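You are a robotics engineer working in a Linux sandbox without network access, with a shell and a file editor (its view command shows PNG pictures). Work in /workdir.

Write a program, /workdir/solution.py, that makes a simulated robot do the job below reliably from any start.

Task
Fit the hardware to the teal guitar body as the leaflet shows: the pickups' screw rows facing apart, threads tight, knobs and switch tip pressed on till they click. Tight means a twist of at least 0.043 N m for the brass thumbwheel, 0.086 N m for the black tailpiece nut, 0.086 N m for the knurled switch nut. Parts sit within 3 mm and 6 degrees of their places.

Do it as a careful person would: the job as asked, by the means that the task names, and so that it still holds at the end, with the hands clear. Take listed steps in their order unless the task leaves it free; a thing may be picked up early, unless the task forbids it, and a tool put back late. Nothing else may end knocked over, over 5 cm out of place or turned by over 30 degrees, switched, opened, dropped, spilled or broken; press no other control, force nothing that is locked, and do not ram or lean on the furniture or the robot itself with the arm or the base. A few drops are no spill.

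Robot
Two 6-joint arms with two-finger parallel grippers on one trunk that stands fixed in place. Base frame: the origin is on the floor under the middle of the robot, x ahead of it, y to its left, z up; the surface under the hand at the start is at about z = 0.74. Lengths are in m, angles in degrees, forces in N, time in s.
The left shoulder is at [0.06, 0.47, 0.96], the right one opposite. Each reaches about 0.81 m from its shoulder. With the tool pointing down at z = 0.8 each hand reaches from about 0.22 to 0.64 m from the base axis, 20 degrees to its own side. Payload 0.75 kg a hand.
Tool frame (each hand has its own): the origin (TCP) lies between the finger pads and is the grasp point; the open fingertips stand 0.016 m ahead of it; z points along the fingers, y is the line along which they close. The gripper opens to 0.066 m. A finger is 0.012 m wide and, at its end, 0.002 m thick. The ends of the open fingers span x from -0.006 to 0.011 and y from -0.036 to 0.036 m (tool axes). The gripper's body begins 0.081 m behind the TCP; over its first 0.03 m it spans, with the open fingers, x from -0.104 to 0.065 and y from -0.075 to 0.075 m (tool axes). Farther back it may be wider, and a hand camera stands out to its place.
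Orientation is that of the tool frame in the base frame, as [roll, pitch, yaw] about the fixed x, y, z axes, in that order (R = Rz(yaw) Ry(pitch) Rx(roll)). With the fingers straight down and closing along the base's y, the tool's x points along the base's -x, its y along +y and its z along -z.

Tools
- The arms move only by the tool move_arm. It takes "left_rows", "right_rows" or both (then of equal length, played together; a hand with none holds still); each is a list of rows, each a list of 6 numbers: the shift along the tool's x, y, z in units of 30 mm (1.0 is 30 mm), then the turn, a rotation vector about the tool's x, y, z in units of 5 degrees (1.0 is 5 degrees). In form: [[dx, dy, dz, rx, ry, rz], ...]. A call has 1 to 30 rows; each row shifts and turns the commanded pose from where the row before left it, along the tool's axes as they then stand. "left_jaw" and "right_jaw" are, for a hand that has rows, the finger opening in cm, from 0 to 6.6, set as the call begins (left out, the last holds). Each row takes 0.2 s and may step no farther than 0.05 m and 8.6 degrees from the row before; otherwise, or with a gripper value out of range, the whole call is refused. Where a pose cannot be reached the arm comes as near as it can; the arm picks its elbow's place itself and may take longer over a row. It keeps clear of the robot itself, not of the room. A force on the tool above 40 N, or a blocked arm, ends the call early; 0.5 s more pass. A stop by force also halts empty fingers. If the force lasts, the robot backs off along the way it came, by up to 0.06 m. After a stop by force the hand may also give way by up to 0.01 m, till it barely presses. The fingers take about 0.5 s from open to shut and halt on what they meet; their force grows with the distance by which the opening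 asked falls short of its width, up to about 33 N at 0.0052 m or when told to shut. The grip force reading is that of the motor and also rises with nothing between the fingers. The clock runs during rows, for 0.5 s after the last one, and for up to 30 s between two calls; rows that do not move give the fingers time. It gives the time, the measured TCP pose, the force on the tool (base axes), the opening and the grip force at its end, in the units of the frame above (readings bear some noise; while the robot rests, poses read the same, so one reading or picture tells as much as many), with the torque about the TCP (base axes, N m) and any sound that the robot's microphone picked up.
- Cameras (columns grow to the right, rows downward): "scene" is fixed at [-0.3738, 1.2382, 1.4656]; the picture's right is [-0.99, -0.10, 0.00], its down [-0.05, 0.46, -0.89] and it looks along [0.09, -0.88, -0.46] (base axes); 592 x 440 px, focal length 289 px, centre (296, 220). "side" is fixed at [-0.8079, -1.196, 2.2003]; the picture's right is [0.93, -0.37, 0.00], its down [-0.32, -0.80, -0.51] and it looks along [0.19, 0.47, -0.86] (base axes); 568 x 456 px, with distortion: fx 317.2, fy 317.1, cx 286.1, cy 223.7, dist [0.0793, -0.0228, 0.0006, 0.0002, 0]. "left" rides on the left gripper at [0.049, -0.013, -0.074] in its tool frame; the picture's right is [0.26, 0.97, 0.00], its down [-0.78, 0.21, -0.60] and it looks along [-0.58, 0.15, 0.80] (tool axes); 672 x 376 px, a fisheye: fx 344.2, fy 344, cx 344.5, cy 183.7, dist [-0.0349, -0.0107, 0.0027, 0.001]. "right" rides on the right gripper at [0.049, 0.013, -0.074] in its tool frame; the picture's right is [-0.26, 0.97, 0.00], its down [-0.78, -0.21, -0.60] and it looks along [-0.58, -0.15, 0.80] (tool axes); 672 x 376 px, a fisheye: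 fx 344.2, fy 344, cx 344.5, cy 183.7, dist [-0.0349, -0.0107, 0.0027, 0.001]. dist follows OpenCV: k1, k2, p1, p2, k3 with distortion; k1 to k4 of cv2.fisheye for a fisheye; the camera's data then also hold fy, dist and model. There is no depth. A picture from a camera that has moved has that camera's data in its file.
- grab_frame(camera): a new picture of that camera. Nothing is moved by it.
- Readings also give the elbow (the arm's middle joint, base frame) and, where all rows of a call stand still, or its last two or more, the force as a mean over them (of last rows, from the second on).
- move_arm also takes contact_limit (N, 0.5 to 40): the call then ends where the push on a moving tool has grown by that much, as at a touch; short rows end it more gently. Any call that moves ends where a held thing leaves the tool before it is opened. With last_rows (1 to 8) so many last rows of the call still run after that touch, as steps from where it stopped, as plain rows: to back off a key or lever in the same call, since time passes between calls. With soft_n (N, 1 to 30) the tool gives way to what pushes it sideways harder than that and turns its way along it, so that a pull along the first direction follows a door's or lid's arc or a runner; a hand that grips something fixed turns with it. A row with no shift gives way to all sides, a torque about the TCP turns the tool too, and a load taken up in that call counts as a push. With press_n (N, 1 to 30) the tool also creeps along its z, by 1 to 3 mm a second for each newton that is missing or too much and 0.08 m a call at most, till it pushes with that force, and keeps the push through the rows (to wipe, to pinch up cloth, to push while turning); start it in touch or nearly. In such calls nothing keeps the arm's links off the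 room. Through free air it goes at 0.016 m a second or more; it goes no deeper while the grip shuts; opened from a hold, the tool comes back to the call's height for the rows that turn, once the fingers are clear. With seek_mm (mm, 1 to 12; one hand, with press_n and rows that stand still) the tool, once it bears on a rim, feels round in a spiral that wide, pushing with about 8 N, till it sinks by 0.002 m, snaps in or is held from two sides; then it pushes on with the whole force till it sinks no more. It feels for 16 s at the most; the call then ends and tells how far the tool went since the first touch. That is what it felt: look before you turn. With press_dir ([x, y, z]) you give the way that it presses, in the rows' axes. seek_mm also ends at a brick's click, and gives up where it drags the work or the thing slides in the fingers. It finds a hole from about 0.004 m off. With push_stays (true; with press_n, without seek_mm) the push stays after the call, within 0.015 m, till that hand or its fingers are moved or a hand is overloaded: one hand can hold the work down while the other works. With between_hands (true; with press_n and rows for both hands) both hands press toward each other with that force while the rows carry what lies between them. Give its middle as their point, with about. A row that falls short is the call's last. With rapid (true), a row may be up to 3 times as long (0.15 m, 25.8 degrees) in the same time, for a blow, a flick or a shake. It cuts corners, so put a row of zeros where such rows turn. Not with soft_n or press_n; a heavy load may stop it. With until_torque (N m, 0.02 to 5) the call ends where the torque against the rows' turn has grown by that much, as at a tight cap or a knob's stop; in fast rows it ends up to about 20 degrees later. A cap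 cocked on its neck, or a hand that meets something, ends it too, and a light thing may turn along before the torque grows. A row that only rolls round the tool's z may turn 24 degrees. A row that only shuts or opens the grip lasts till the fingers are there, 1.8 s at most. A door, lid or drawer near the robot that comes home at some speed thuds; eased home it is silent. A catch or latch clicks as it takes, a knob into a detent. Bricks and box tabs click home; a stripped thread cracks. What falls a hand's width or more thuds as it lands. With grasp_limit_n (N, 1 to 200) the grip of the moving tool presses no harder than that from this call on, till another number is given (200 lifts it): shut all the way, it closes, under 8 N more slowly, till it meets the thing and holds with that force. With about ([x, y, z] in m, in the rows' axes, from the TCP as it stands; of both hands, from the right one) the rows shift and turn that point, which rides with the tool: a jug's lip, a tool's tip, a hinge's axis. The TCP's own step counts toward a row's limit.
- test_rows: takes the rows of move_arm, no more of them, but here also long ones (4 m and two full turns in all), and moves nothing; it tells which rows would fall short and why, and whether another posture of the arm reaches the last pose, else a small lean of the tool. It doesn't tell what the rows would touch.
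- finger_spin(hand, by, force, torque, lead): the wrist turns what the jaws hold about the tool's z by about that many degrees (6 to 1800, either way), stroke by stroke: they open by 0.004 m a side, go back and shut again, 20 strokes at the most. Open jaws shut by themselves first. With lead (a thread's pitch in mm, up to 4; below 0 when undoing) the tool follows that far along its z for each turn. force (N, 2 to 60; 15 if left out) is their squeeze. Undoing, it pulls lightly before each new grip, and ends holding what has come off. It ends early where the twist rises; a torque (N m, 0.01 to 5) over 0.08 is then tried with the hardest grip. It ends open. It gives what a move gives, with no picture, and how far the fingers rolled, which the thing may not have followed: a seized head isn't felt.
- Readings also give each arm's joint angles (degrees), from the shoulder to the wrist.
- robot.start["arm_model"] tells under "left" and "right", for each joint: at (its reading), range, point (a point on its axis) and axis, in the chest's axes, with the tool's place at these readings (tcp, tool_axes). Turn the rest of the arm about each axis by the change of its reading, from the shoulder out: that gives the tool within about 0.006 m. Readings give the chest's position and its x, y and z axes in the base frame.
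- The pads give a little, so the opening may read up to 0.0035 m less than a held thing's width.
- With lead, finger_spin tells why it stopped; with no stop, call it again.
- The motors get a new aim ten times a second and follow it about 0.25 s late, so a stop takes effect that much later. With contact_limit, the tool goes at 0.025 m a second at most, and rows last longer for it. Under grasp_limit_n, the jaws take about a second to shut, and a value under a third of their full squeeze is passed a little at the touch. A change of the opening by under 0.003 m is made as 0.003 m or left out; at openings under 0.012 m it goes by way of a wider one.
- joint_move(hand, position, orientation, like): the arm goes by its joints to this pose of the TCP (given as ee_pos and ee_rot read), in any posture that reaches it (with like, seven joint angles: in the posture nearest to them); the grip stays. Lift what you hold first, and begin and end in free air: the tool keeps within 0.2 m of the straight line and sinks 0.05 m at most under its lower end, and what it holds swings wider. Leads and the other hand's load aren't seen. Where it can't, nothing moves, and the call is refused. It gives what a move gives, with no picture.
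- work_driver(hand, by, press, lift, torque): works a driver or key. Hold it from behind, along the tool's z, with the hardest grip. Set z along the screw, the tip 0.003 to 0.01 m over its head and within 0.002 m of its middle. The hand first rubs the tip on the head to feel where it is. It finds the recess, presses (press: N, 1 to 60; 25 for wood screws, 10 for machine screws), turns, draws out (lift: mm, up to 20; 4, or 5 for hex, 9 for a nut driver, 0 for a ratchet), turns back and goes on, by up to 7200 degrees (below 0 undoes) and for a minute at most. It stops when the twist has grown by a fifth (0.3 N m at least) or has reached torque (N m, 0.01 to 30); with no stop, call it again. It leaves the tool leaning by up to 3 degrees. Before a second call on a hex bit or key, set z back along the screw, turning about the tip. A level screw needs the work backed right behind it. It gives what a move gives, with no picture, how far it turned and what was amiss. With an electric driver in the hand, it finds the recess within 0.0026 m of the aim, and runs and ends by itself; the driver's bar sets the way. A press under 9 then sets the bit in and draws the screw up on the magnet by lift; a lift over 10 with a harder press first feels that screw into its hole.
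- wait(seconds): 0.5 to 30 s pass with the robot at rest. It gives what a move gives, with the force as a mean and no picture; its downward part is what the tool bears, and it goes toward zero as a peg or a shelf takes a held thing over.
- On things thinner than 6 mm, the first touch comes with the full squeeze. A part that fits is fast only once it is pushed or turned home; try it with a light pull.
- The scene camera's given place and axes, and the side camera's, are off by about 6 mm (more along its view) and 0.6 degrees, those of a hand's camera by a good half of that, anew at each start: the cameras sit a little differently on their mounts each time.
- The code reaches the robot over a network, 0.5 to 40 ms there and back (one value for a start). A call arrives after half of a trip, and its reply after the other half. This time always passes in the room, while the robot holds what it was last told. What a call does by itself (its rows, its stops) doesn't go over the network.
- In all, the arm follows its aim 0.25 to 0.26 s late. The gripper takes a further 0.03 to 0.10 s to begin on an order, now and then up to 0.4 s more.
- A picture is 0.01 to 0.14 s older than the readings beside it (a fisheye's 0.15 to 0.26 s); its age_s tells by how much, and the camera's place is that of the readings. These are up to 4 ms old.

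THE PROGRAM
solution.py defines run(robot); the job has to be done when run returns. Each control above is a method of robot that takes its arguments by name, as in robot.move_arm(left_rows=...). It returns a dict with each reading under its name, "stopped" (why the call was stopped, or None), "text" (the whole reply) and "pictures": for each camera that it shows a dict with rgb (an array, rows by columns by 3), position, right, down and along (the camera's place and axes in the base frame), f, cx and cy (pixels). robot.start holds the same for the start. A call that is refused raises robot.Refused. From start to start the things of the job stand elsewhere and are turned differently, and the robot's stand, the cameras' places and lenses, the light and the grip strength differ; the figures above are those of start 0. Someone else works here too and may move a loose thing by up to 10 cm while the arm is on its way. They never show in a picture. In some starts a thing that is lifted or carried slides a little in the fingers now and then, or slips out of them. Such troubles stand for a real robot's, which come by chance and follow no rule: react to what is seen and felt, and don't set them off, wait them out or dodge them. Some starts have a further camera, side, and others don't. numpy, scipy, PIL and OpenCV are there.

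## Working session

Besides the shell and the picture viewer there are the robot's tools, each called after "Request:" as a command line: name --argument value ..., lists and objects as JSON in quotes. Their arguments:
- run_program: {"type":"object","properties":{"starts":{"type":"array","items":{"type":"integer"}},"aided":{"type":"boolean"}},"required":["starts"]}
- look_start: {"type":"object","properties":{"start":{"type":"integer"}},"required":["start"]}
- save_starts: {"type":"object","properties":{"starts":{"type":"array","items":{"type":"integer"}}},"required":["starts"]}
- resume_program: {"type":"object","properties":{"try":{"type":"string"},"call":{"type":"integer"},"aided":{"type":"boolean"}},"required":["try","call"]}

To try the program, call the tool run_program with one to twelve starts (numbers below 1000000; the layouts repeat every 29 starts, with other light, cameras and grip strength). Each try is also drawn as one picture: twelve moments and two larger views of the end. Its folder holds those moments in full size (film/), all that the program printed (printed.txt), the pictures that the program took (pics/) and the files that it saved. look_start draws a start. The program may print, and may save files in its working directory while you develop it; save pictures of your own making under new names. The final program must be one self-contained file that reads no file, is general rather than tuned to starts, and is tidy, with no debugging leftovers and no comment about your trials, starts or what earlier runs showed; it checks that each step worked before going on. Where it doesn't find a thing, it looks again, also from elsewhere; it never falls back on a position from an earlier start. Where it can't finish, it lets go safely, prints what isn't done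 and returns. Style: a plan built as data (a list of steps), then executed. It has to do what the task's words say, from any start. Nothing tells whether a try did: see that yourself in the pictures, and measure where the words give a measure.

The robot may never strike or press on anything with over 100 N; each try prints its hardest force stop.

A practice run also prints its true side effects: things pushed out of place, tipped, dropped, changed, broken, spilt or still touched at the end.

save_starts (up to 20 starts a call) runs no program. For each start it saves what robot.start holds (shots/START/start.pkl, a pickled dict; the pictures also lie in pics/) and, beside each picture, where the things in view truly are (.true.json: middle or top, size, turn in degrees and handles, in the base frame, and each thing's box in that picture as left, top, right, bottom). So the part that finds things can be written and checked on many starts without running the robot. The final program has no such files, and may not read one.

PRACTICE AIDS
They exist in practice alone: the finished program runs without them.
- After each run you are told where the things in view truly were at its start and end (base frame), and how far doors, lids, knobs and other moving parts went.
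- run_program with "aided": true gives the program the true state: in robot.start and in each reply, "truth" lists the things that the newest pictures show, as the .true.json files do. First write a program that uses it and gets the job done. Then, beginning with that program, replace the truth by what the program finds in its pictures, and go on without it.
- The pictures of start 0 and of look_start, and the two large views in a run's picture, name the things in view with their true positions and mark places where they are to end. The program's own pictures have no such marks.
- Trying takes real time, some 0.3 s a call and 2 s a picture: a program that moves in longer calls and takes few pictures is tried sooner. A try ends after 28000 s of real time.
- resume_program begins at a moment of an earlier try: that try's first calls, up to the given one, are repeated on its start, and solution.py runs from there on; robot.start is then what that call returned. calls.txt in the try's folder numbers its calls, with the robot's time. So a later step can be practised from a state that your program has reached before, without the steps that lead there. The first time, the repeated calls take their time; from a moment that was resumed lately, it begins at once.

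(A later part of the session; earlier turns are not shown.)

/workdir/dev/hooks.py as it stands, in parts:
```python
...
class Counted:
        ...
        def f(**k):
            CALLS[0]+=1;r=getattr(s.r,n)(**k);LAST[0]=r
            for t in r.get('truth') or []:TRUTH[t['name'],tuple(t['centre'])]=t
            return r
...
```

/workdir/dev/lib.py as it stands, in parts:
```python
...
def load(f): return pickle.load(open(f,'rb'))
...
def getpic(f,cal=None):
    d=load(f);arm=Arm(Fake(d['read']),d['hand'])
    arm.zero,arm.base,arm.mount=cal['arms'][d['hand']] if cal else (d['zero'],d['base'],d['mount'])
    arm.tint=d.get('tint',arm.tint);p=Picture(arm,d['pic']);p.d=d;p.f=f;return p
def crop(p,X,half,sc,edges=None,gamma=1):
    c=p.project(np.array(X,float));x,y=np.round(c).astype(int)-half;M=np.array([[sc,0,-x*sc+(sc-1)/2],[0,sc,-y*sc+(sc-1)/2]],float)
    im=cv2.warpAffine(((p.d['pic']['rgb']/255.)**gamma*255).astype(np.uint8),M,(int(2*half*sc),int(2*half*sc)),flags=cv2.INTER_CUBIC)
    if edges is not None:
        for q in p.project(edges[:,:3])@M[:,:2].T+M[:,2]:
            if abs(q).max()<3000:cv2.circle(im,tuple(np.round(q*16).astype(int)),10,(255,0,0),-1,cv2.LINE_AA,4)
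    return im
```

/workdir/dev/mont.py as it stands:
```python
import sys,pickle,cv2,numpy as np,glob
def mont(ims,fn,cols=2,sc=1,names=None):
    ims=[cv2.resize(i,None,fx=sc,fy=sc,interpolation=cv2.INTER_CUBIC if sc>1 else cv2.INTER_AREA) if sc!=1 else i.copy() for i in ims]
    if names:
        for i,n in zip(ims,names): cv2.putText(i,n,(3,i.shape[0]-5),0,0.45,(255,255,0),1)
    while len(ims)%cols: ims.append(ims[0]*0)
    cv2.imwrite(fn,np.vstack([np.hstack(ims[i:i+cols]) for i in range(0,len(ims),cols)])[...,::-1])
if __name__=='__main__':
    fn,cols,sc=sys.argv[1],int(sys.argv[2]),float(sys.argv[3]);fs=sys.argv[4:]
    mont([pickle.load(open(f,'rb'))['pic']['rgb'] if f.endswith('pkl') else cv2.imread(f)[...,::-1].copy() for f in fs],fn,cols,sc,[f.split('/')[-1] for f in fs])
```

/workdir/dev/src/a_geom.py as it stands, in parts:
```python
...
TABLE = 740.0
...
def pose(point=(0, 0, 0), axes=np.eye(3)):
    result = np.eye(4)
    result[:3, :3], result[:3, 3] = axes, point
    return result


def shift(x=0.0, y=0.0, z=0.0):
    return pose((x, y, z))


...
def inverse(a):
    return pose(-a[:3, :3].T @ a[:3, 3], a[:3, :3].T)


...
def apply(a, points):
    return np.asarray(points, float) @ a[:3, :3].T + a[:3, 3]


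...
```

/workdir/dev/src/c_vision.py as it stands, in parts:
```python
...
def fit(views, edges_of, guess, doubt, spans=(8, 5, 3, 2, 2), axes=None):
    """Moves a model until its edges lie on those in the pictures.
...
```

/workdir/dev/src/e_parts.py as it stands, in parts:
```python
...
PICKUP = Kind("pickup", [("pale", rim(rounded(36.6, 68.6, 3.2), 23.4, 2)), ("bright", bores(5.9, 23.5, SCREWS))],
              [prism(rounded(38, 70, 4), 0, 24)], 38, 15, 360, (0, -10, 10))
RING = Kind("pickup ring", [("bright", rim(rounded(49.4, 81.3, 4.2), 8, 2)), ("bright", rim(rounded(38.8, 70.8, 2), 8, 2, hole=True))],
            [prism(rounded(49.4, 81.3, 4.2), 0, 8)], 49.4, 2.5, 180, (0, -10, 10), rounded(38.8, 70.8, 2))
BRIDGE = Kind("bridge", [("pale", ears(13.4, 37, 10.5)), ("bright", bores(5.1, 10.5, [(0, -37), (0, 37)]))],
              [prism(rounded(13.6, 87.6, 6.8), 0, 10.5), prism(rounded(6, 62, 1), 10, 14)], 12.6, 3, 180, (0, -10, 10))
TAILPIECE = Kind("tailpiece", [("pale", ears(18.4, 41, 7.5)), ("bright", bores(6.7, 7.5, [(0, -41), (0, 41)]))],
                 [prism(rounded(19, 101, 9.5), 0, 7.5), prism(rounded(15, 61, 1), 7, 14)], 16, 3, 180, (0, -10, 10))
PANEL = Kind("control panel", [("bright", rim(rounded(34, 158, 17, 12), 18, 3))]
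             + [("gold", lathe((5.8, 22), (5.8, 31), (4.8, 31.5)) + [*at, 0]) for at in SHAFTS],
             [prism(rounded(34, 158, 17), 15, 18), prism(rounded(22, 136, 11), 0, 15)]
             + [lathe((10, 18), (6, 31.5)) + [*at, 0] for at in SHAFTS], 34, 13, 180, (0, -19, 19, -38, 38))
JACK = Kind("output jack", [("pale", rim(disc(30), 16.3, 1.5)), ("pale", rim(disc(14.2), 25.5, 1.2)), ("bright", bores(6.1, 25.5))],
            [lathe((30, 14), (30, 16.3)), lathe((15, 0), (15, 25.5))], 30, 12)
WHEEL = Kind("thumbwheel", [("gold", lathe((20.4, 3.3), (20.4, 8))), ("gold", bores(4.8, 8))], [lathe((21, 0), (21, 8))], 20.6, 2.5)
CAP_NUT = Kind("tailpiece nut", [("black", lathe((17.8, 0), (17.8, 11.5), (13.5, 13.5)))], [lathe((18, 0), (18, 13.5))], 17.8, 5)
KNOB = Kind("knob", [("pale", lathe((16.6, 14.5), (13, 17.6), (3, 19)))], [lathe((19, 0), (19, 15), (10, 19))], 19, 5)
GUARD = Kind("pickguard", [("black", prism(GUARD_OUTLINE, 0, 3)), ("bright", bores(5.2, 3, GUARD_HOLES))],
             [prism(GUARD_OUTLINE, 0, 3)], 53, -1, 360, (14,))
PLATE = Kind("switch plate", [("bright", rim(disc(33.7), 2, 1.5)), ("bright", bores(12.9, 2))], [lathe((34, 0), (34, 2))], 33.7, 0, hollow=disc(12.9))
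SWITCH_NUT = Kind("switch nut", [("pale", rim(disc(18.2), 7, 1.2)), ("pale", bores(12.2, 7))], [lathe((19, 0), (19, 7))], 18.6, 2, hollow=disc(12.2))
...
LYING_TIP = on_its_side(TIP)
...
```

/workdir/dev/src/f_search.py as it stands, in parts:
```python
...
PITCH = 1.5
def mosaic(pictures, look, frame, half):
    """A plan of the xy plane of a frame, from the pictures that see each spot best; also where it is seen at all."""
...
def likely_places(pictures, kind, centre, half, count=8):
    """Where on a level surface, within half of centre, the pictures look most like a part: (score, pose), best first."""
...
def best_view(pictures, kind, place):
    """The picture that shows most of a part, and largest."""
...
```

Request:
run_program --starts '[0,9,14,18,19,24,26,27]' --aided true

```text
start 0: the program ran to its end; ended at 118 s after 72 calls; force stops 0; side effects: none; picture: runs/017_start0/film.png
truly, at the start (base frame, m): teal guitar body middle [0.447, 0.027, 0.776], turned -90.0 degrees; covered pickup middle [0.292, 0.309, 0.752], turned 105.0 degrees; cream pickup ring middle [0.463, 0.3, 0.744], turned -97.0 degrees; covered pickup middle [0.344, 0.398, 0.752], turned 30.0 degrees; cream pickup ring middle [0.47, 0.389, 0.744], turned -80.0 degrees; six-saddle bridge middle [0.551, 0.368, 0.747], turned -11.0 degrees; chrome tailpiece middle [0.614, 0.359, 0.747], turned 169.0 degrees; cream control panel middle [0.326, -0.385, 0.756], turned 45.0 degrees; output jack middle [0.644, -0.309, 0.753], turned -110.0 degrees; round switch plate middle [0.46, -0.433, 0.741], turned -93.0 degrees; black pickguard middle [0.573, -0.277, 0.749], turned -90.0 degrees; black tailpiece nut middle [0.424, -0.337, 0.747], turned -110.0 degrees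; brass thumbwheel middle [0.509, -0.347, 0.744], turned -87.0 degrees; black tailpiece nut middle [0.687, -0.363, 0.747], turned 33.0 degrees; chrome dome knob middle [0.41, -0.264, 0.75], turned 108.0 degrees; chrome dome knob middle [0.624, -0.443, 0.75], turned -29.0 degrees
truly, at the end (base frame, m): teal guitar body middle [0.447, 0.027, 0.776], turned -90.0 degrees; covered pickup middle [0.292, 0.309, 0.752], turned 105.0 degrees; cream pickup ring middle [0.463, 0.3, 0.744], turned -97.0 degrees; covered pickup middle [0.344, 0.398, 0.752], turned 30.0 degrees; cream pickup ring middle [0.47, 0.389, 0.744], turned -80.0 degrees; six-saddle bridge middle [0.551, 0.368, 0.747], turned -11.0 degrees; chrome tailpiece middle [0.614, 0.359, 0.747], turned 169.0 degrees; cream control panel middle [0.326, -0.385, 0.756], turned 45.0 degrees; output jack middle [0.644, -0.309, 0.753], turned -110.0 degrees; round switch plate middle [0.46, -0.433, 0.741], turned -93.0 degrees; black pickguard middle [0.573, -0.277, 0.749], turned -90.0 degrees; brass thumbwheel middle [0.569, -0.448, 0.744], turned -114.0 degrees; brass thumbwheel middle [0.509, -0.347, 0.744], turned -87.0 degrees; black tailpiece nut middle [0.687, -0.363, 0.747], turned 33.0 degrees; chrome dome knob middle [0.624, -0.443, 0.75], turned -29.0 degrees; chrome dome knob middle [0.33, -0.274, 0.75], turned 9.0 degrees

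start 9: the program ran to its end; ended at 117 s after 72 calls; force stops 0; side effects: none; picture: runs/017_start9/film.png
truly, at the start (base frame, m): teal guitar body middle [0.447, 0.027, 0.776], turned -90.0 degrees; covered pickup middle [0.303, 0.296, 0.752], turned -63.0 degrees; cream pickup ring middle [0.425, 0.334, 0.744], turned 112.0 degrees; covered pickup middle [0.295, 0.406, 0.752], turned -161.0 degrees; cream pickup ring middle [0.466, 0.425, 0.744], turned -84.0 degrees; six-saddle bridge middle [0.614, 0.316, 0.747], turned 91.0 degrees; chrome tailpiece middle [0.581, 0.398, 0.747], turned -40.0 degrees; cream control panel middle [0.298, -0.292, 0.756], turned -83.0 degrees; output jack middle [0.465, -0.229, 0.753], turned -121.0 degrees; round switch plate middle [0.634, -0.394, 0.741], turned -95.0 degrees; black pickguard middle [0.573, -0.277, 0.749], turned -90.0 degrees; brass thumbwheel middle [0.41, -0.403, 0.744], turned -65.0 degrees; black tailpiece nut middle [0.359, -0.462, 0.747], turned -64.0 degrees; brass thumbwheel middle [0.688, -0.246, 0.744], turned 52.0 degrees; black tailpiece nut middle [0.657, -0.126, 0.747], turned 18.0 degrees; chrome dome knob middle [0.408, -0.254, 0.75], turned -133.0 degrees
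truly, at the end (base frame, m): teal guitar body middle [0.447, 0.027, 0.776], turned -90.0 degrees; covered pickup middle [0.303, 0.296, 0.752], turned -63.0 degrees; cream pickup ring middle [0.425, 0.334, 0.744], turned 112.0 degrees; covered pickup middle [0.295, 0.406, 0.752], turned -161.0 degrees; cream pickup ring middle [0.466, 0.425, 0.744], turned -84.0 degrees; six-saddle bridge middle [0.614, 0.316, 0.747], turned 91.0 degrees; chrome tailpiece middle [0.581, 0.398, 0.747], turned -40.0 degrees; cream control panel middle [0.298, -0.292, 0.756], turned -83.0 degrees; round switch plate middle [0.634, -0.394, 0.741], turned -95.0 degrees; black pickguard middle [0.573, -0.277, 0.749], turned -90.0 degrees; brass thumbwheel middle [0.41, -0.403, 0.744], turned -65.0 degrees; black tailpiece nut middle [0.359, -0.462, 0.747], turned -64.0 degrees; black tailpiece nut middle [0.657, -0.126, 0.747], turned 18.0 degrees; chrome dome knob middle [0.408, -0.254, 0.75], turned -133.0 degrees; chrome dome knob middle [0.28, -0.402, 0.75], turned 117.0 degrees; chrome dome knob middle [0.405, -0.302, 0.75], turned -15.0 degrees

start 14: the program ran to its end; ended at 119 s after 72 calls; force stops 0; side effects: none; picture: runs/017_start14/film.png
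truly, at the start (base frame, m): teal guitar body middle [0.426, 0.048, 0.776], turned -98.0 degrees; covered pickup middle [0.342, 0.411, 0.752], turned -99.0 degrees; cream pickup ring middle [0.427, 0.315, 0.744], turned -89.0 degrees; covered pickup middle [0.755, 0.324, 0.752], turned -25.0 degrees; cream pickup ring middle [0.504, 0.403, 0.744], turned -108.0 degrees; six-saddle bridge middle [0.313, 0.332, 0.747], turned -60.0 degrees; chrome tailpiece middle [0.623, 0.387, 0.747], turned 125.0 degrees; cream control panel middle [0.338, -0.318, 0.756], turned -90.0 degrees; output jack middle [0.284, -0.447, 0.753], turned 121.0 degrees; round switch plate middle [0.685, -0.345, 0.741], turned -57.0 degrees; black pickguard middle [0.573, -0.276, 0.749], turned -90.0 degrees; brass thumbwheel middle [0.263, -0.25, 0.744], turned -95.0 degrees; black tailpiece nut middle [0.485, -0.387, 0.747], turned 21.0 degrees; brass thumbwheel middle [0.392, -0.359, 0.744], turned 171.0 degrees; black tailpiece nut middle [0.333, -0.504, 0.747], turned 154.0 degrees; chrome dome knob middle [0.424, -0.458, 0.75], turned -42.0 degrees
truly, at the end (base frame, m): teal guitar body middle [0.426, 0.048, 0.776], turned -98.0 degrees; covered pickup middle [0.342, 0.411, 0.752], turned -99.0 degrees; cream pickup ring middle [0.427, 0.315, 0.744], turned -89.0 degrees; covered pickup middle [0.755, 0.324, 0.752], turned -25.0 degrees; cream pickup ring middle [0.504, 0.403, 0.744], turned -108.0 degrees; six-saddle bridge middle [0.313, 0.332, 0.747], turned -60.0 degrees; chrome tailpiece middle [0.623, 0.387, 0.747], turned 125.0 degrees; cream control panel middle [0.338, -0.318, 0.756], turned -90.0 degrees; output jack middle [0.284, -0.447, 0.753], turned 121.0 degrees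; round switch plate middle [0.685, -0.345, 0.741], turned -57.0 degrees; black pickguard middle [0.573, -0.276, 0.749], turned -90.0 degrees; brass thumbwheel middle [0.263, -0.25, 0.744], turned -95.0 degrees; black tailpiece nut middle [0.485, -0.387, 0.747], turned 21.0 degrees; brass thumbwheel middle [0.392, -0.359, 0.744], turned 171.0 degrees; black tailpiece nut middle [0.333, -0.504, 0.747], turned 154.0 degrees; chrome dome knob middle [0.424, -0.458, 0.75], turned -42.0 degrees

start 18: the program ran to its end; ended at 117 s after 72 calls; force stops 0; side effects: none; picture: runs/017_start18/film.png
truly, at the start (base frame, m): teal guitar body middle [0.453, 0.029, 0.776], turned -90.0 degrees; covered pickup middle [0.292, 0.314, 0.752], turned 23.0 degrees; cream pickup ring middle [0.376, 0.316, 0.744], turned 161.0 degrees; covered pickup middle [0.289, 0.415, 0.752], turned -23.0 degrees; cream pickup ring middle [0.383, 0.419, 0.744], turned -6.0 degrees; six-saddle bridge middle [0.715, 0.265, 0.747], turned -91.0 degrees; chrome tailpiece middle [0.523, 0.362, 0.747], turned 167.0 degrees; cream control panel middle [0.318, -0.312, 0.756], turned -108.0 degrees; output jack middle [0.483, -0.307, 0.753], turned 88.0 degrees; round switch plate middle [0.581, -0.396, 0.748], turned -97.0 degrees; black pickguard middle [0.582, -0.269, 0.749], turned -89.0 degrees; brass thumbwheel middle [0.38, -0.441, 0.744], turned -83.0 degrees; black tailpiece nut middle [0.439, -0.478, 0.747], turned 109.0 degrees; black tailpiece nut middle [0.67, -0.491, 0.747], turned -54.0 degrees; chrome dome knob middle [0.421, -0.294, 0.75], turned 93.0 degrees; chrome dome knob middle [0.674, -0.439, 0.75], turned -21.0 degrees
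truly, at the end (base frame, m): teal guitar body middle [0.453, 0.029, 0.776], turned -90.0 degrees; covered pickup middle [0.292, 0.314, 0.752], turned 23.0 degrees; cream pickup ring middle [0.376, 0.316, 0.744], turned 161.0 degrees; covered pickup middle [0.289, 0.415, 0.752], turned -23.0 degrees; cream pickup ring middle [0.383, 0.419, 0.744], turned -6.0 degrees; six-saddle bridge middle [0.715, 0.265, 0.747], turned -91.0 degrees; chrome tailpiece middle [0.523, 0.362, 0.747], turned 167.0 degrees; cream control panel middle [0.318, -0.312, 0.756], turned -108.0 degrees; output jack middle [0.483, -0.307, 0.753], turned 88.0 degrees; round switch plate middle [0.581, -0.396, 0.748], turned -97.0 degrees; black pickguard middle [0.582, -0.269, 0.749], turned -89.0 degrees; brass thumbwheel middle [0.38, -0.441, 0.744], turned -83.0 degrees; black tailpiece nut middle [0.439, -0.478, 0.747], turned 109.0 degrees; black tailpiece nut middle [0.67, -0.491, 0.747], turned -54.0 degrees; chrome dome knob middle [0.674, -0.439, 0.75], turned -21.0 degrees; chrome dome knob middle [0.47, -0.363, 0.75], turned 32.0 degrees

start 19: the program ran to its end; ended at 119 s after 72 calls; force stops 0; side effects: none; picture: runs/017_start19/film.png
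truly, at the start (base frame, m): teal guitar body middle [0.497, -0.023, 0.776], turned -90.0 degrees; covered pickup middle [0.452, 0.248, 0.752], turned -150.0 degrees; cream pickup ring middle [0.606, 0.333, 0.744], turned -157.0 degrees; covered pickup middle [0.376, 0.355, 0.752], turned -40.0 degrees; cream pickup ring middle [0.483, 0.354, 0.744], turned 133.0 degrees; six-saddle bridge middle [0.701, 0.363, 0.747], turned 168.0 degrees; chrome tailpiece middle [0.603, 0.24, 0.747], turned -83.0 degrees; cream control panel middle [0.317, -0.327, 0.756], turned -97.0 degrees; output jack middle [0.489, -0.286, 0.753], turned -9.0 degrees; round switch plate middle [0.636, -0.447, 0.747], turned -60.0 degrees; black pickguard middle [0.621, -0.336, 0.749], turned -93.0 degrees; brass thumbwheel middle [0.386, -0.323, 0.744], turned 26.0 degrees; black tailpiece nut middle [0.377, -0.262, 0.747], turned -118.0 degrees; brass thumbwheel middle [0.407, -0.412, 0.744], turned -156.0 degrees; black tailpiece nut middle [0.707, -0.31, 0.747], turned -114.0 degrees; chrome dome knob middle [0.438, -0.351, 0.75], turned -77.0 degrees
truly, at the end (base frame, m): teal guitar body middle [0.497, -0.023, 0.776], turned -90.0 degrees; covered pickup middle [0.452, 0.248, 0.752], turned -150.0 degrees; cream pickup ring middle [0.606, 0.333, 0.744], turned -157.0 degrees; covered pickup middle [0.376, 0.355, 0.752], turned -40.0 degrees; cream pickup ring middle [0.483, 0.354, 0.744], turned 133.0 degrees; six-saddle bridge middle [0.701, 0.363, 0.747], turned 168.0 degrees; chrome tailpiece middle [0.603, 0.24, 0.747], turned -83.0 degrees; cream control panel middle [0.317, -0.327, 0.756], turned -97.0 degrees; output jack middle [0.489, -0.286, 0.753], turned -9.0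 degrees; round switch plate middle [0.636, -0.447, 0.747], turned -60.0 degrees; black pickguard middle [0.621, -0.336, 0.749], turned -93.0 degrees; black tailpiece nut middle [0.377, -0.262, 0.747], turned -118.0 degrees; brass thumbwheel middle [0.407, -0.412, 0.744], turned -156.0 degrees; black tailpiece nut middle [0.707, -0.31, 0.747], turned -114.0 degrees; chrome dome knob middle [0.438, -0.351, 0.75], turned -77.0 degrees; chrome dome knob middle [0.308, -0.125, 0.75], turned -125.0 degrees

start 24: the program ran to its end; ended at 119 s after 72 calls; force stops 0; side effects: none; picture: runs/017_start24/film.png
truly, at the start (base frame, m): teal guitar body middle [0.447, 0.027, 0.776], turned -90.0 degrees; covered pickup middle [0.32, 0.316, 0.752], turned -95.0 degrees; cream pickup ring middle [0.423, 0.296, 0.744], turned -175.0 degrees; covered pickup middle [0.286, 0.422, 0.752], turned 174.0 degrees; cream pickup ring middle [0.468, 0.396, 0.744], turned -74.0 degrees; six-saddle bridge middle [0.565, 0.284, 0.747], turned 75.0 degrees; chrome tailpiece middle [0.726, 0.38, 0.747], turned 57.0 degrees; cream control panel middle [0.312, -0.291, 0.756], turned -88.0 degrees; output jack middle [0.433, -0.322, 0.753], turned -33.0 degrees; round switch plate middle [0.468, -0.401, 0.741], turned -97.0 degrees; black pickguard middle [0.573, -0.276, 0.749], turned -90.0 degrees; brass thumbwheel middle [0.49, -0.302, 0.744], turned -14.0 degrees; black tailpiece nut middle [0.716, -0.207, 0.747], turned 162.0 degrees; brass thumbwheel middle [0.518, -0.256, 0.744], turned 1.0 degrees; black tailpiece nut middle [0.298, -0.403, 0.747], turned 23.0 degrees; chrome dome knob middle [0.375, -0.332, 0.75], turned -153.0 degrees
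truly, at the end (base frame, m): teal guitar body middle [0.447, 0.027, 0.776], turned -90.0 degrees; covered pickup middle [0.32, 0.316, 0.752], turned -95.0 degrees; cream pickup ring middle [0.423, 0.296, 0.744], turned -175.0 degrees; covered pickup middle [0.286, 0.422, 0.752], turned 174.0 degrees; cream pickup ring middle [0.468, 0.396, 0.744], turned -74.0 degrees; six-saddle bridge middle [0.565, 0.284, 0.747], turned 75.0 degrees; chrome tailpiece middle [0.726, 0.38, 0.747], turned 57.0 degrees; cream control panel middle [0.312, -0.291, 0.756], turned -88.0 degrees; output jack middle [0.433, -0.322, 0.753], turned -33.0 degrees; round switch plate middle [0.468, -0.401, 0.741], turned -97.0 degrees; black pickguard middle [0.573, -0.276, 0.749], turned -90.0 degrees; black tailpiece nut middle [0.298, -0.403, 0.747], turned 23.0 degrees; chrome dome knob middle [0.375, -0.332, 0.75], turned -153.0 degrees; chrome dome knob middle [0.377, -0.29, 0.75], turned 26.0 degrees; chrome dome knob middle [0.699, -0.448, 0.75], turned 110.0 degrees; chrome dome knob middle [0.529, -0.434, 0.75], turned 155.0 degrees

start 26: the program ran to its end; ended at 119 s after 73 calls; force stops 0; side effects: none; picture: runs/017_start26/film.png
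truly, at the start (base frame, m): teal guitar body middle [0.447, 0.127, 0.776], turned -90.0 degrees; covered pickup middle [0.278, 0.431, 0.752], turned 180.0 degrees; cream pickup ring middle [0.43, 0.444, 0.744], turned 1.0 degrees; covered pickup middle [0.291, 0.522, 0.752], turned 35.0 degrees; cream pickup ring middle [0.548, 0.423, 0.744], turned 74.0 degrees; six-saddle bridge middle [0.622, 0.409, 0.747], turned -179.0 degrees; chrome tailpiece middle [0.777, 0.405, 0.747], turned 71.0 degrees; cream control panel middle [0.375, -0.158, 0.756], turned 171.0 degrees; output jack middle [0.288, -0.257, 0.753], turned 16.0 degrees; round switch plate middle [0.541, -0.314, 0.741], turned -62.0 degrees; black pickguard middle [0.552, -0.176, 0.748], turned -93.0 degrees; brass thumbwheel middle [0.255, 0.083, 0.744], turned -54.0 degrees; black tailpiece nut middle [0.663, -0.336, 0.747], turned 49.0 degrees; brass thumbwheel middle [0.472, -0.287, 0.744], turned -49.0 degrees; black tailpiece nut middle [0.646, -0.057, 0.747], turned -94.0 degrees; chrome dome knob middle [0.407, -0.252, 0.75], turned -6.0 degrees
truly, at the end (base frame, m): teal guitar body middle [0.447, 0.127, 0.776], turned -90.0 degrees; covered pickup middle [0.278, 0.431, 0.752], turned 180.0 degrees; cream pickup ring middle [0.43, 0.444, 0.744], turned 1.0 degrees; covered pickup middle [0.291, 0.522, 0.752], turned 35.0 degrees; cream pickup ring middle [0.548, 0.423, 0.744], turned 74.0 degrees; six-saddle bridge middle [0.622, 0.409, 0.747], turned -179.0 degrees; chrome tailpiece middle [0.777, 0.405, 0.747], turned 71.0 degrees; cream control panel middle [0.375, -0.158, 0.756], turned 171.0 degrees; output jack middle [0.288, -0.257, 0.753], turned 16.0 degrees; round switch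 plate middle [0.541, -0.314, 0.741], turned -62.0 degrees; black pickguard middle [0.552, -0.176, 0.748], turned -93.0 degrees; black tailpiece nut middle [0.663, -0.336, 0.747], turned 49.0 degrees; black tailpiece nut middle [0.646, -0.057, 0.747], turned -94.0 degrees; chrome dome knob middle [0.487, -0.351, 0.75], turned -143.0 degrees; chrome dome knob middle [0.328, -0.321, 0.75], turned -1.0 degrees; knurled switch nut middle [0.315, -0.356, 0.743], turned 89.0 degrees

start 27: the program ran to its end; ended at 117 s after 73 calls; force stops 0; side effects: none; picture: runs/017_start27/film.png
truly, at the start (base frame, m): teal guitar body middle [0.497, -0.023, 0.776], turned -90.0 degrees; covered pickup middle [0.357, 0.268, 0.752], turned 17.0 degrees; cream pickup ring middle [0.526, 0.259, 0.744], turned -83.0 degrees; covered pickup middle [0.355, 0.364, 0.752], turned -132.0 degrees; cream pickup ring middle [0.459, 0.363, 0.744], turned -49.0 degrees; six-saddle bridge middle [0.624, 0.261, 0.747], turned -24.0 degrees; chrome tailpiece middle [0.701, 0.203, 0.747], turned 174.0 degrees; cream control panel middle [0.346, -0.349, 0.756], turned -95.0 degrees; output jack middle [0.716, -0.335, 0.753], turned -102.0 degrees; round switch plate middle [0.563, -0.463, 0.741], turned -52.0 degrees; black pickguard middle [0.605, -0.319, 0.749], turned -91.0 degrees; brass thumbwheel middle [0.308, -0.138, 0.744], turned 95.0 degrees; black tailpiece nut middle [0.531, -0.331, 0.747], turned 48.0 degrees; brass thumbwheel middle [0.578, -0.409, 0.744], turned 161.0 degrees; black tailpiece nut middle [0.356, -0.464, 0.747], turned 180.0 degrees; chrome dome knob middle [0.701, -0.254, 0.75], turned -35.0 degrees
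truly, at the end (base frame, m): teal guitar body middle [0.497, -0.023, 0.776], turned -90.0 degrees; covered pickup middle [0.357, 0.268, 0.752], turned 17.0 degrees; cream pickup ring middle [0.526, 0.259, 0.744], turned -83.0 degrees; covered pickup middle [0.355, 0.364, 0.752], turned -132.0 degrees; cream pickup ring middle [0.459, 0.363, 0.744], turned -49.0 degrees; six-saddle bridge middle [0.624, 0.261, 0.747], turned -24.0 degrees; chrome tailpiece middle [0.701, 0.203, 0.747], turned 174.0 degrees; cream control panel middle [0.346, -0.349, 0.756], turned -95.0 degrees; output jack middle [0.716, -0.335, 0.753], turned -102.0 degrees; round switch plate middle [0.563, -0.463, 0.741], turned -52.0 degrees; black pickguard middle [0.605, -0.319, 0.749], turned -91.0 degrees; brass thumbwheel middle [0.308, -0.138, 0.744], turned 95.0 degrees; black tailpiece nut middle [0.531, -0.331, 0.747], turned 48.0 degrees; brass thumbwheel middle [0.578, -0.409, 0.744], turned 161.0 degrees; black tailpiece nut middle [0.356, -0.464, 0.747], turned 180.0 degrees; chrome dome knob middle [0.701, -0.254, 0.75], turned -35.0 degrees
```

```bash
cd /workdir; for s in 0 9 14 18 19 24 26 27; do grep -c True runs/017_start$s/log.txt; tail -3 runs/017_start$s/log.txt | head -1 | cut -c1-330; done
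cat > dev/w2.py <<'E'
from lib import *
import time
def survey(run):
    cal=load(run+'/cal.pkl');F=sorted(glob.glob(run+'/[0-9]*.pkl'))[cal['first']:]
    return cal['body'],[getpic(f) for f in F],load(run+'/truth.pkl')
NAMES={PICKUP:'pickup',RING:'ring',BRIDGE:'bridge',TAILPIECE:'chrome tailpiece',PANEL:'panel',GUARD:'pickguard',JACK:'jack',PLATE:'plate',KNOB:'knob',WHEEL:'thumbwheel',CAP_NUT:'tailpiece nut',SWITCH_NUT:'switch nut',LYING_TIP:'tip'}
if __name__=='__main__':
  for run in sys.argv[1:]:
    B,P,TR=survey(run);print(run);t0=time.time()
    for k,w in NAMES.items():
        tr=[np.array(c[:2])*1000 for (n,c) in TR if n.endswith(w)];o=[]
        for sc,T in likely_places(P,k,(520,B[1,3]-60,TABLE+(8 if k is GUARD else 0)),(280,520),count=6):
            p=best_view(P,k,T);f=fit([(p,p.hidden)],k.edges,T,(4,4,.5,.2,.2,6),(8,5,3,2))
            d=min([np.hypot(*(f.pose[:2,3]-t)) for t in tr]+[99]);on=abs(apply(inverse(B),T[:3,3])[:2]/[215,170]).max()<1
            o.append(('*%.0f:'%d if d<6 else 'b' if on else '(%.0f,%.0f)'%tuple(T[:2,3]))+'%.2f/%.2f'%(sc,f.quality))
        print('  %-10s'%w[-10:],len(tr),*o)
    print(time.time()-t0)
E
python3 dev/w2.py runs/017_start{0,9,14,18}
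```

```text
16
[446.69  30.89] -89.38140649009244 [1.77 1.5  0.67 1.84 0.6  1.37 0.55 0.97 2.05 1.28 1.64 1.79 2.68 1.91 0.93 1.08] [-1.02 -0.13  0.02  1.81  1.53 -1.09  0.4  -0.83 -0.48] [ 1.27 -0.02  0.14 -2.68 -0.95 -0.44 -0.4   0.83 -0.25] [array([1.15, 1.15, 1.09]), array([1.12, 1.12, 1.11])]
16
[449.69  27.6 ] -90.34573000497447 [2.09 2.94 1.3  1.35 1.13 1.72 1.37 1.87 2.04 0.55 1.07 1.58 1.28 2.13 1.04 2.72] [ 0.59  0.19 -0.38 -0.37 -1.53 -3.69 -0.37  1.12  0.56] [-1.62 -0.4  -0.11  3.56  1.04  0.74  0.37 -1.12 -2.15] [array([1.16, 1.1 , 1.06]), array([0.93, 0.91, 0.9 ])]
16
[424.62  52.93] -97.20249738566848 [1.51 1.15 1.7  1.34 1.56 1.45 0.62 0.64 1.14 1.05 0.71 1.03 1.18 2.53 0.74 2.06] [ 0.06 -0.04  0.15 -1.71  1.46 -0.82  0.16 -1.13 -0.8 ] [ 0.92 -0.06  0.1  -1.44 -0.82 -1.71 -0.16  1.13  0.58] [array([0.99, 1.05, 1.09]), array([0.98, 1.03, 1.07])]
16
[447.35  30.62] -89.97669415212778 [1.64 2.58 1.3  2.86 1.06 2.81 1.65 1.51 1.   0.67 1.99 1.87 2.62 1.47 1.59 0.99] [-1.02 -0.29 -0.13  2.67  2.64  2.25  0.44 -0.43 -1.26] [ 1.65  0.32  0.21 -4.22  0.41 -0.27 -0.44  0.43  0.81] [array([1.03, 1.05, 1.07]), array([1.13, 1.17, 1.22])]
16
[492.78 -17.97] -89.91909130863182 [1.06 2.84 0.72 1.01 1.23 1.52 1.57 1.61 1.52 0.64 0.88 1.11 1.08 1.21 0.51 0.72] [-0.11 -0.   -0.09  0.01  1.94 -4.55 -0.15  1.25 -0.65] [-0.93 -0.19 -0.13  3.47  1.45 -2.56  0.15 -1.25 -0.65] [array([0.91, 0.89, 0.85]), array([0.78, 0.78, 0.73])]
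16
[444.42  29.78] -90.1308861112682 [1.86 1.86 1.89 2.2  0.65 1.11 0.97 0.8  0.99 2.15 1.47 2.55 1.15 1.91 1.33 0.65] [ 0.55  0.19 -0.11 -1.88  0.82 -5.02 -0.19 -1.25 -0.08] [-0.39  0.01  0.19  0.31  1.19  3.37  0.19  1.25  0.36] [array([1.06, 1.04, 1.04]), array([1.01, 1.03, 1.03])]
16
[458.82 125.31] -90.31683529832009 [2.01 2.46 1.65 2.4  1.2  1.83 2.18 1.97 0.73 1.4  2.89 1.79 1.21 1.42 0.61 1.13] [ 1.05  0.24 -0.52 -1.7  -3.47 -0.24 -0.07 -1.69 -0.19] [ 0.58  0.23 -0.07 -3.54 -1.82 -0.17  0.07  1.69  0.45] [array([1.13, 1.09, 1.11]), array([0.99, 0.96, 1.  ])]
16
[490.59 -22.72] -90.38420418454285 [1.   1.78 2.33 2.33 0.86 2.53 0.86 2.93 2.44 2.34 1.37 1.53 0.98 1.88 2.01 1.35] [ 0.09 -0.24  0.18  1.75  0.46 -2.74 -0.29  2.86  0.18] [-2.09 -0.37 -0.15  4.76  3.32 -2.48  0.29 -2.86 -1.74] [array([0.82, 0.81, 0.81]), array([0.81, 0.79, 0.79])]
runs/017_start0
  pickup     2 *4:0.87/0.88 *6:0.87/0.48 (296,-415)0.71/0.16 (354,-353)0.66/0.35 (211,382)0.57/0.18 (211,340)0.55/0.17
  ring       2 *3:0.91/1.00 *4:0.87/1.00 (828,505)0.34/0.11 (680,40)0.32/0.38 (576,346)0.30/0.21 (220,-563)0.27/0.15
  bridge     1 (608,353)0.67/0.29 *4:0.64/0.98 (612,367)0.63/0.36 (664,43)0.61/0.21 (606,341)0.57/0.10 (661,55)0.57/0.24
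   tailpiece 1 *5:0.92/1.00 (613,376)0.71/0.23 (607,346)0.70/0.20 (664,20)0.58/0.28 (655,-142)0.56/0.17 (664,38)0.56/0.30
  panel      1 *2:0.86/0.99 (350,-362)0.56/0.53 (718,77)0.52/0.13 (658,-28)0.51/0.38 (304,-412)0.51/0.56 (658,11)0.49/0.42
  pickguard  1 *2:0.93/0.81 b0.66/0.36 b0.55/0.30 b0.54/0.28 b0.52/0.22 b0.52/0.32
  jack       1 *3:0.91/0.66 (350,-554)0.63/0.17 (458,-431)0.63/0.25 (328,-191)0.57/0.11 (319,-560)0.56/0.29 (762,29)0.56/0.09
  plate      1 *3:0.89/1.00 (493,407)0.35/0.14 (488,284)0.35/0.19 (433,290)0.35/0.12 (439,397)0.34/0.11 (650,-307)0.33/0.38
  knob       4 *1:0.92/0.81 *4:0.90/0.73 *5:0.90/0.70 *1:0.89/0.77 b0.74/0.62 b0.70/0.25
  thumbwheel 2 *3:0.80/1.00 *3:0.80/0.60 (692,-269)0.71/0.29
  lpiece nut 2 *4:0.79/0.82 *1:0.70/1.00 (318,-559)0.68/0.26 b0.61/0.41 (811,-277)0.59/0.35 (748,-127)0.57/0.19
  switch nut 1 *2:0.72/1.00 (602,322)0.52/0.41 (618,401)0.51/0.40 (628,-442)0.40/0.29 (370,383)0.38/0.27 (352,-560)0.37/0.28
  tip        1 *3:0.76/0.58 (504,-344)0.71/0.50 (574,-446)0.62/0.43 (514,-343)0.42/0.38 (566,-439)0.33/0.40 (510,-353)0.33/0.38
44.2485716342926
runs/017_start9
  pickup     2 (301,406)0.94/0.77 *5:0.88/0.41 (301,-337)0.68/0.18 (292,-253)0.66/0.19 (812,-187)0.65/0.20 (709,94)0.64/0.28
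  ring       2 (432,332)0.93/1.00 (472,422)0.87/0.98 (214,-565)0.29/0.03 (739,-2)0.29/0.17 (830,185)0.28/0.18 (828,499)0.28/0.11
  bridge     1 (582,388)0.74/0.32 (590,398)0.73/0.31 (619,313)0.67/1.00 (196,-83)0.63/0.00 (193,-364)0.62/0.13 (572,377)0.61/0.14
   tailpiece 1 (586,394)0.89/1.00 (596,406)0.68/0.22 (576,382)0.67/0.21 (193,-83)0.56/0.06 (192,-365)0.55/0.11 (193,-350)0.52/0.09
  panel      1 *2:0.92/0.98 (301,-326)0.62/0.60 (294,-260)0.60/0.56 (870,-112)0.56/0.21 (712,-64)0.53/0.37 (776,-188)0.51/0.33
  pickguard  1 *6:0.95/0.88 b0.62/0.38 b0.59/0.31 b0.59/0.26 b0.57/0.40 (212,-298)0.53/0.36
  jack       1 *2:0.90/0.75 (708,1)0.60/0.31 (229,-562)0.53/0.10 (630,-398)0.53/0.37 (606,416)0.51/0.14 (306,-358)0.50/0.20
  plate      1 *4:0.92/1.00 (464,331)0.35/0.08 (445,434)0.35/0.09 (412,310)0.35/0.16 (806,-125)0.32/0.34 (296,-230)0.32/0.30
  knob       4 *1:0.94/0.83 *4:0.93/0.67 *1:0.93/0.73 *3:0.89/0.87 (344,-557)0.72/0.60 b0.71/0.40
  thumbwheel 2 *4:0.86/0.96 (646,-188)0.69/0.23 *3:0.67/0.95
  lpiece nut 2 *3:0.84/0.94 *4:0.80/1.00 (313,-562)0.69/0.35 b0.60/0.48 b0.60/0.18 (230,-562)0.59/0.21
  switch nut 1 *3:0.77/1.00 (613,425)0.51/0.41 (560,364)0.49/0.40 (804,-91)0.38/0.38 (404,-304)0.38/0.42 (763,29)0.38/0.28
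  tip        1 *4:0.87/0.97 (404,-404)0.68/0.46 (685,-251)0.63/0.48 (696,-250)0.49/0.40 *5:0.33/0.83 (690,-241)0.33/0.30
43.44098353385925
runs/017_start14
  pickup     2 (337,413)0.93/0.53 (750,329)0.92/0.52 (336,-274)0.69/0.19 (682,-34)0.68/0.21 (337,-358)0.66/0.26 (211,-262)0.64/0.20
  ring       2 *5:0.94/1.00 *5:0.91/1.00 (690,72)0.33/0.68 (210,-274)0.32/0.19 (829,507)0.31/0.12 (218,-541)0.30/0.04
  bridge     1 (624,395)0.75/0.38 (612,387)0.74/0.29 *4:0.70/1.00 (601,380)0.63/0.14 (634,402)0.62/0.21 (673,30)0.59/0.28
   tailpiece 1 (618,390)0.89/1.00 (631,399)0.70/0.17 (604,381)0.68/0.17 (336,-348)0.54/0.21 (644,408)0.53/0.05 (590,372)0.53/0.13
  panel      1 *2:0.91/0.99 (340,-351)0.60/0.58 (338,-283)0.58/0.67 (169,92)0.54/0.07 (686,-58)0.54/0.39 (169,5)0.53/0.45
  pickguard  1 *2:0.96/0.89 b0.58/0.32 b0.56/0.40 (212,-162)0.54/0.10 (206,174)0.51/0.41 b0.49/0.25
  jack       1 *2:0.93/0.68 (230,-538)0.58/0.13 (814,-18)0.55/0.13 (340,-381)0.55/0.23 (680,-342)0.54/0.31 (742,312)0.50/0.23
  plate      1 *6:0.94/1.00 (288,-448)0.50/0.32 (352,-346)0.42/0.20 (350,-303)0.40/0.20 (454,305)0.38/0.15 (350,-259)0.38/0.17
  knob       4 *5:0.95/0.69 *6:0.94/0.79 *3:0.93/0.79 (643,-204)0.93/0.74 b0.75/0.58 b0.71/0.83
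  thumbwheel 2 (524,-232)0.65/0.26 *3:0.59/0.91
  lpiece nut 2 *3:0.79/1.00 *5:0.77/0.97 b0.67/0.29 b0.62/0.16 b0.60/0.36 b0.55/0.23
  switch nut 1 *2:0.81/1.00 (650,414)0.57/0.41 (584,368)0.55/0.40 (758,-54)0.41/0.41 (370,402)0.38/0.29 (454,333)0.36/0.23
  tip        1 *3:0.89/1.00 (396,-360)0.49/0.41 (388,-352)0.30/0.48 b0.29/0.67 (354,-363)0.26/0.36
42.873716831207275
runs/017_start18
  pickup     2 (284,313)0.84/0.84 (282,413)0.79/0.79 (298,-355)0.68/0.19 (324,-274)0.66/0.15 (210,380)0.58/0.17 (310,-317)0.56/0.18
  ring       2 (376,418)0.74/1.00 (368,316)0.71/1.00 (718,103)0.35/0.18 (212,-562)0.34/0.21 (829,503)0.32/0.11 (700,-38)0.30/0.22
  bridge     1 (194,-80)0.67/0.00 (193,-68)0.63/0.00 (196,-92)0.58/0.00 (516,355)0.58/0.38 (346,319)0.57/0.29 (710,265)0.57/0.86
   tailpiece 1 *6:0.87/1.00 (520,376)0.68/0.20 (514,346)0.66/0.27 (192,-80)0.62/0.00 (190,-65)0.59/0.00 (678,-139)0.55/0.24
  panel      1 *5:0.92/1.00 (302,-346)0.62/0.60 (324,-283)0.54/0.62 (871,164)0.53/0.30 (679,-80)0.50/0.10 (870,-98)0.50/0.34
  pickguard  1 *4:0.94/0.86 b0.63/0.37 b0.61/0.23 b0.59/0.00 b0.56/0.20 (196,-31)0.50/0.03
  jack       1 (476,-308)0.94/0.68 (574,-397)0.57/0.25 (522,394)0.56/0.18 (346,445)0.54/0.14 (812,-59)0.53/0.26 (343,-554)0.52/0.20
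  plate      1 *5:0.57/0.54 (691,-70)0.46/0.24 (744,-98)0.37/0.41 (362,394)0.35/0.10 (370,347)0.35/0.12 (340,-256)0.35/0.28
  knob       4 *6:0.92/0.80 *4:0.92/0.75 (415,-296)0.90/0.63 (666,-437)0.87/0.70 b0.73/0.62 b0.71/0.40
  thumbwheel 2 (374,-442)0.95/0.96 (502,-224)0.90/0.86 (685,-319)0.69/0.16
  lpiece nut 2 *6:0.85/1.00 *5:0.85/0.94 (312,-560)0.70/0.32 b0.61/0.15 (808,-280)0.61/0.27 b0.59/0.41
  switch nut 0 (466,-440)0.81/1.00 (526,401)0.51/0.41 (508,322)0.50/0.40 (670,-439)0.41/0.36 (283,389)0.38/0.26 (286,341)0.37/0.14
  tip        1 (685,-319)0.89/1.00 (373,-445)0.66/0.48 (505,-223)0.65/0.52 (496,-229)0.48/0.52 (380,-437)0.44/0.33 (692,-326)0.33/0.27
42.680400133132935
```

```bash
cd /workdir; cat > dev/w3.py <<'E'
from w2 import *
ims=[]
for run in sys.argv[2:]:
    B,P,TR=survey(run)
    for (n,c) in TR:
        if any(n.endswith(w) for w in sys.argv[1].split(',')):
            X=np.array(c)*1000;k=[k for k,w in NAMES.items() if n.endswith(w)][0]
            Q=list(P)
            for i in range(2):
                p=best_view(Q,k,shift(*X));Q.remove(p);im=crop(p,X,32,2);ims.append(np.clip(im*p.arm.tint,0,255).astype(np.uint8))
mont(ims,'pics/a.png',12)
E
python3 dev/w3.py thumbwheel,tip,"switch nut" runs/017_start{0,9,14,18,19,24,26,27}
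```

```text
(no output)
```

View /workdir/pics/a.png

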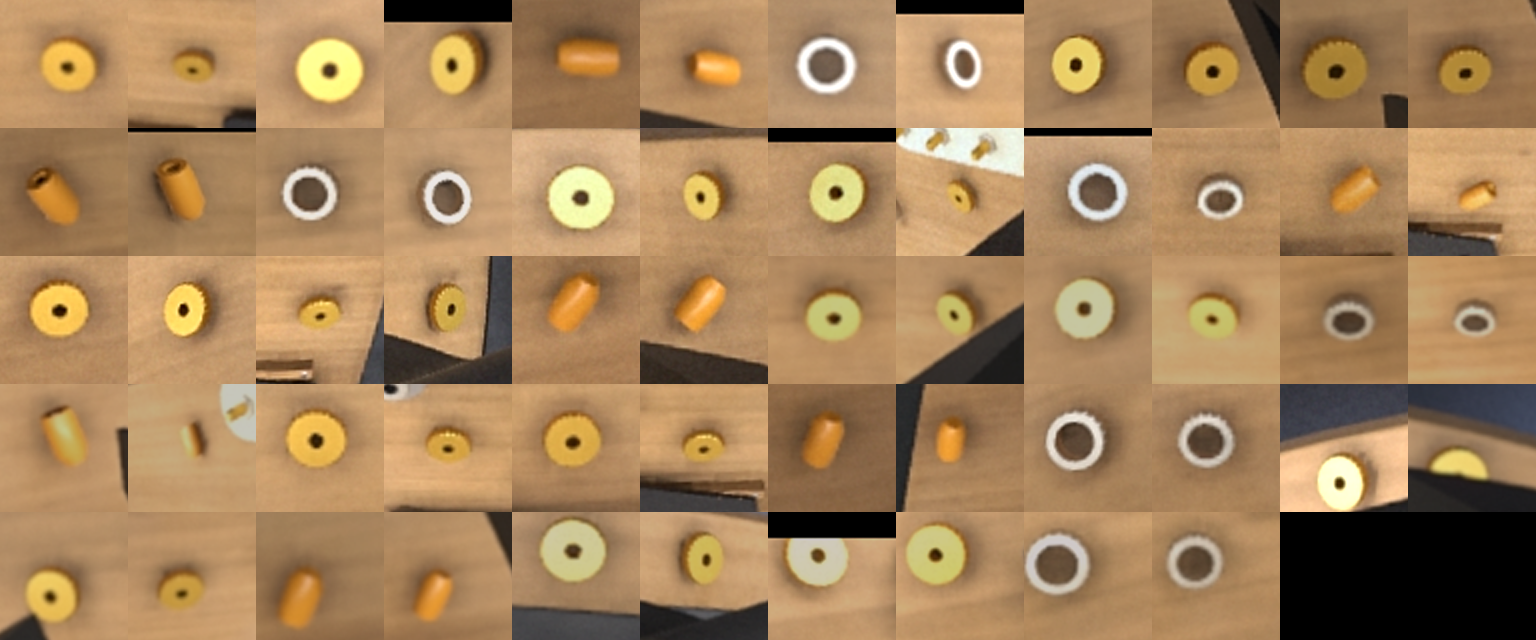

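```bash
cd /workdir; cat > dev/w4.py <<'E'
from w2 import *
ims=[]
for run in sys.argv[1:]:
    B,P,TR=survey(run)
    fr=shift(540,B[1,3]-60,TABLE+2);half=np.array([330,561])
    for p in P:
        for i in range(3):p.layers[i]=p.rgb[...,i]*p.arm.tint[i]
    im=np.dstack([mosaic(P,i,fr,half)[0] for i in range(3)]);im=np.clip(im,0,255).astype(np.uint8).copy()
    def c(x,y):return tuple(np.round((np.array([x,y])-fr[:2,3]+half)/PITCH).astype(int))
    cv2.rectangle(im,c(665,B[1,3]-215),c(860,B[1,3]+215),(255,0,0),1)
    ims.append(im.transpose(1,0,2)[::-1,::-1].copy())
mont(ims,'pics/a.png',2)
E
python3 dev/w4.py runs/017_start{9,14,19,24,26,27}
```

```text
(no output)
```

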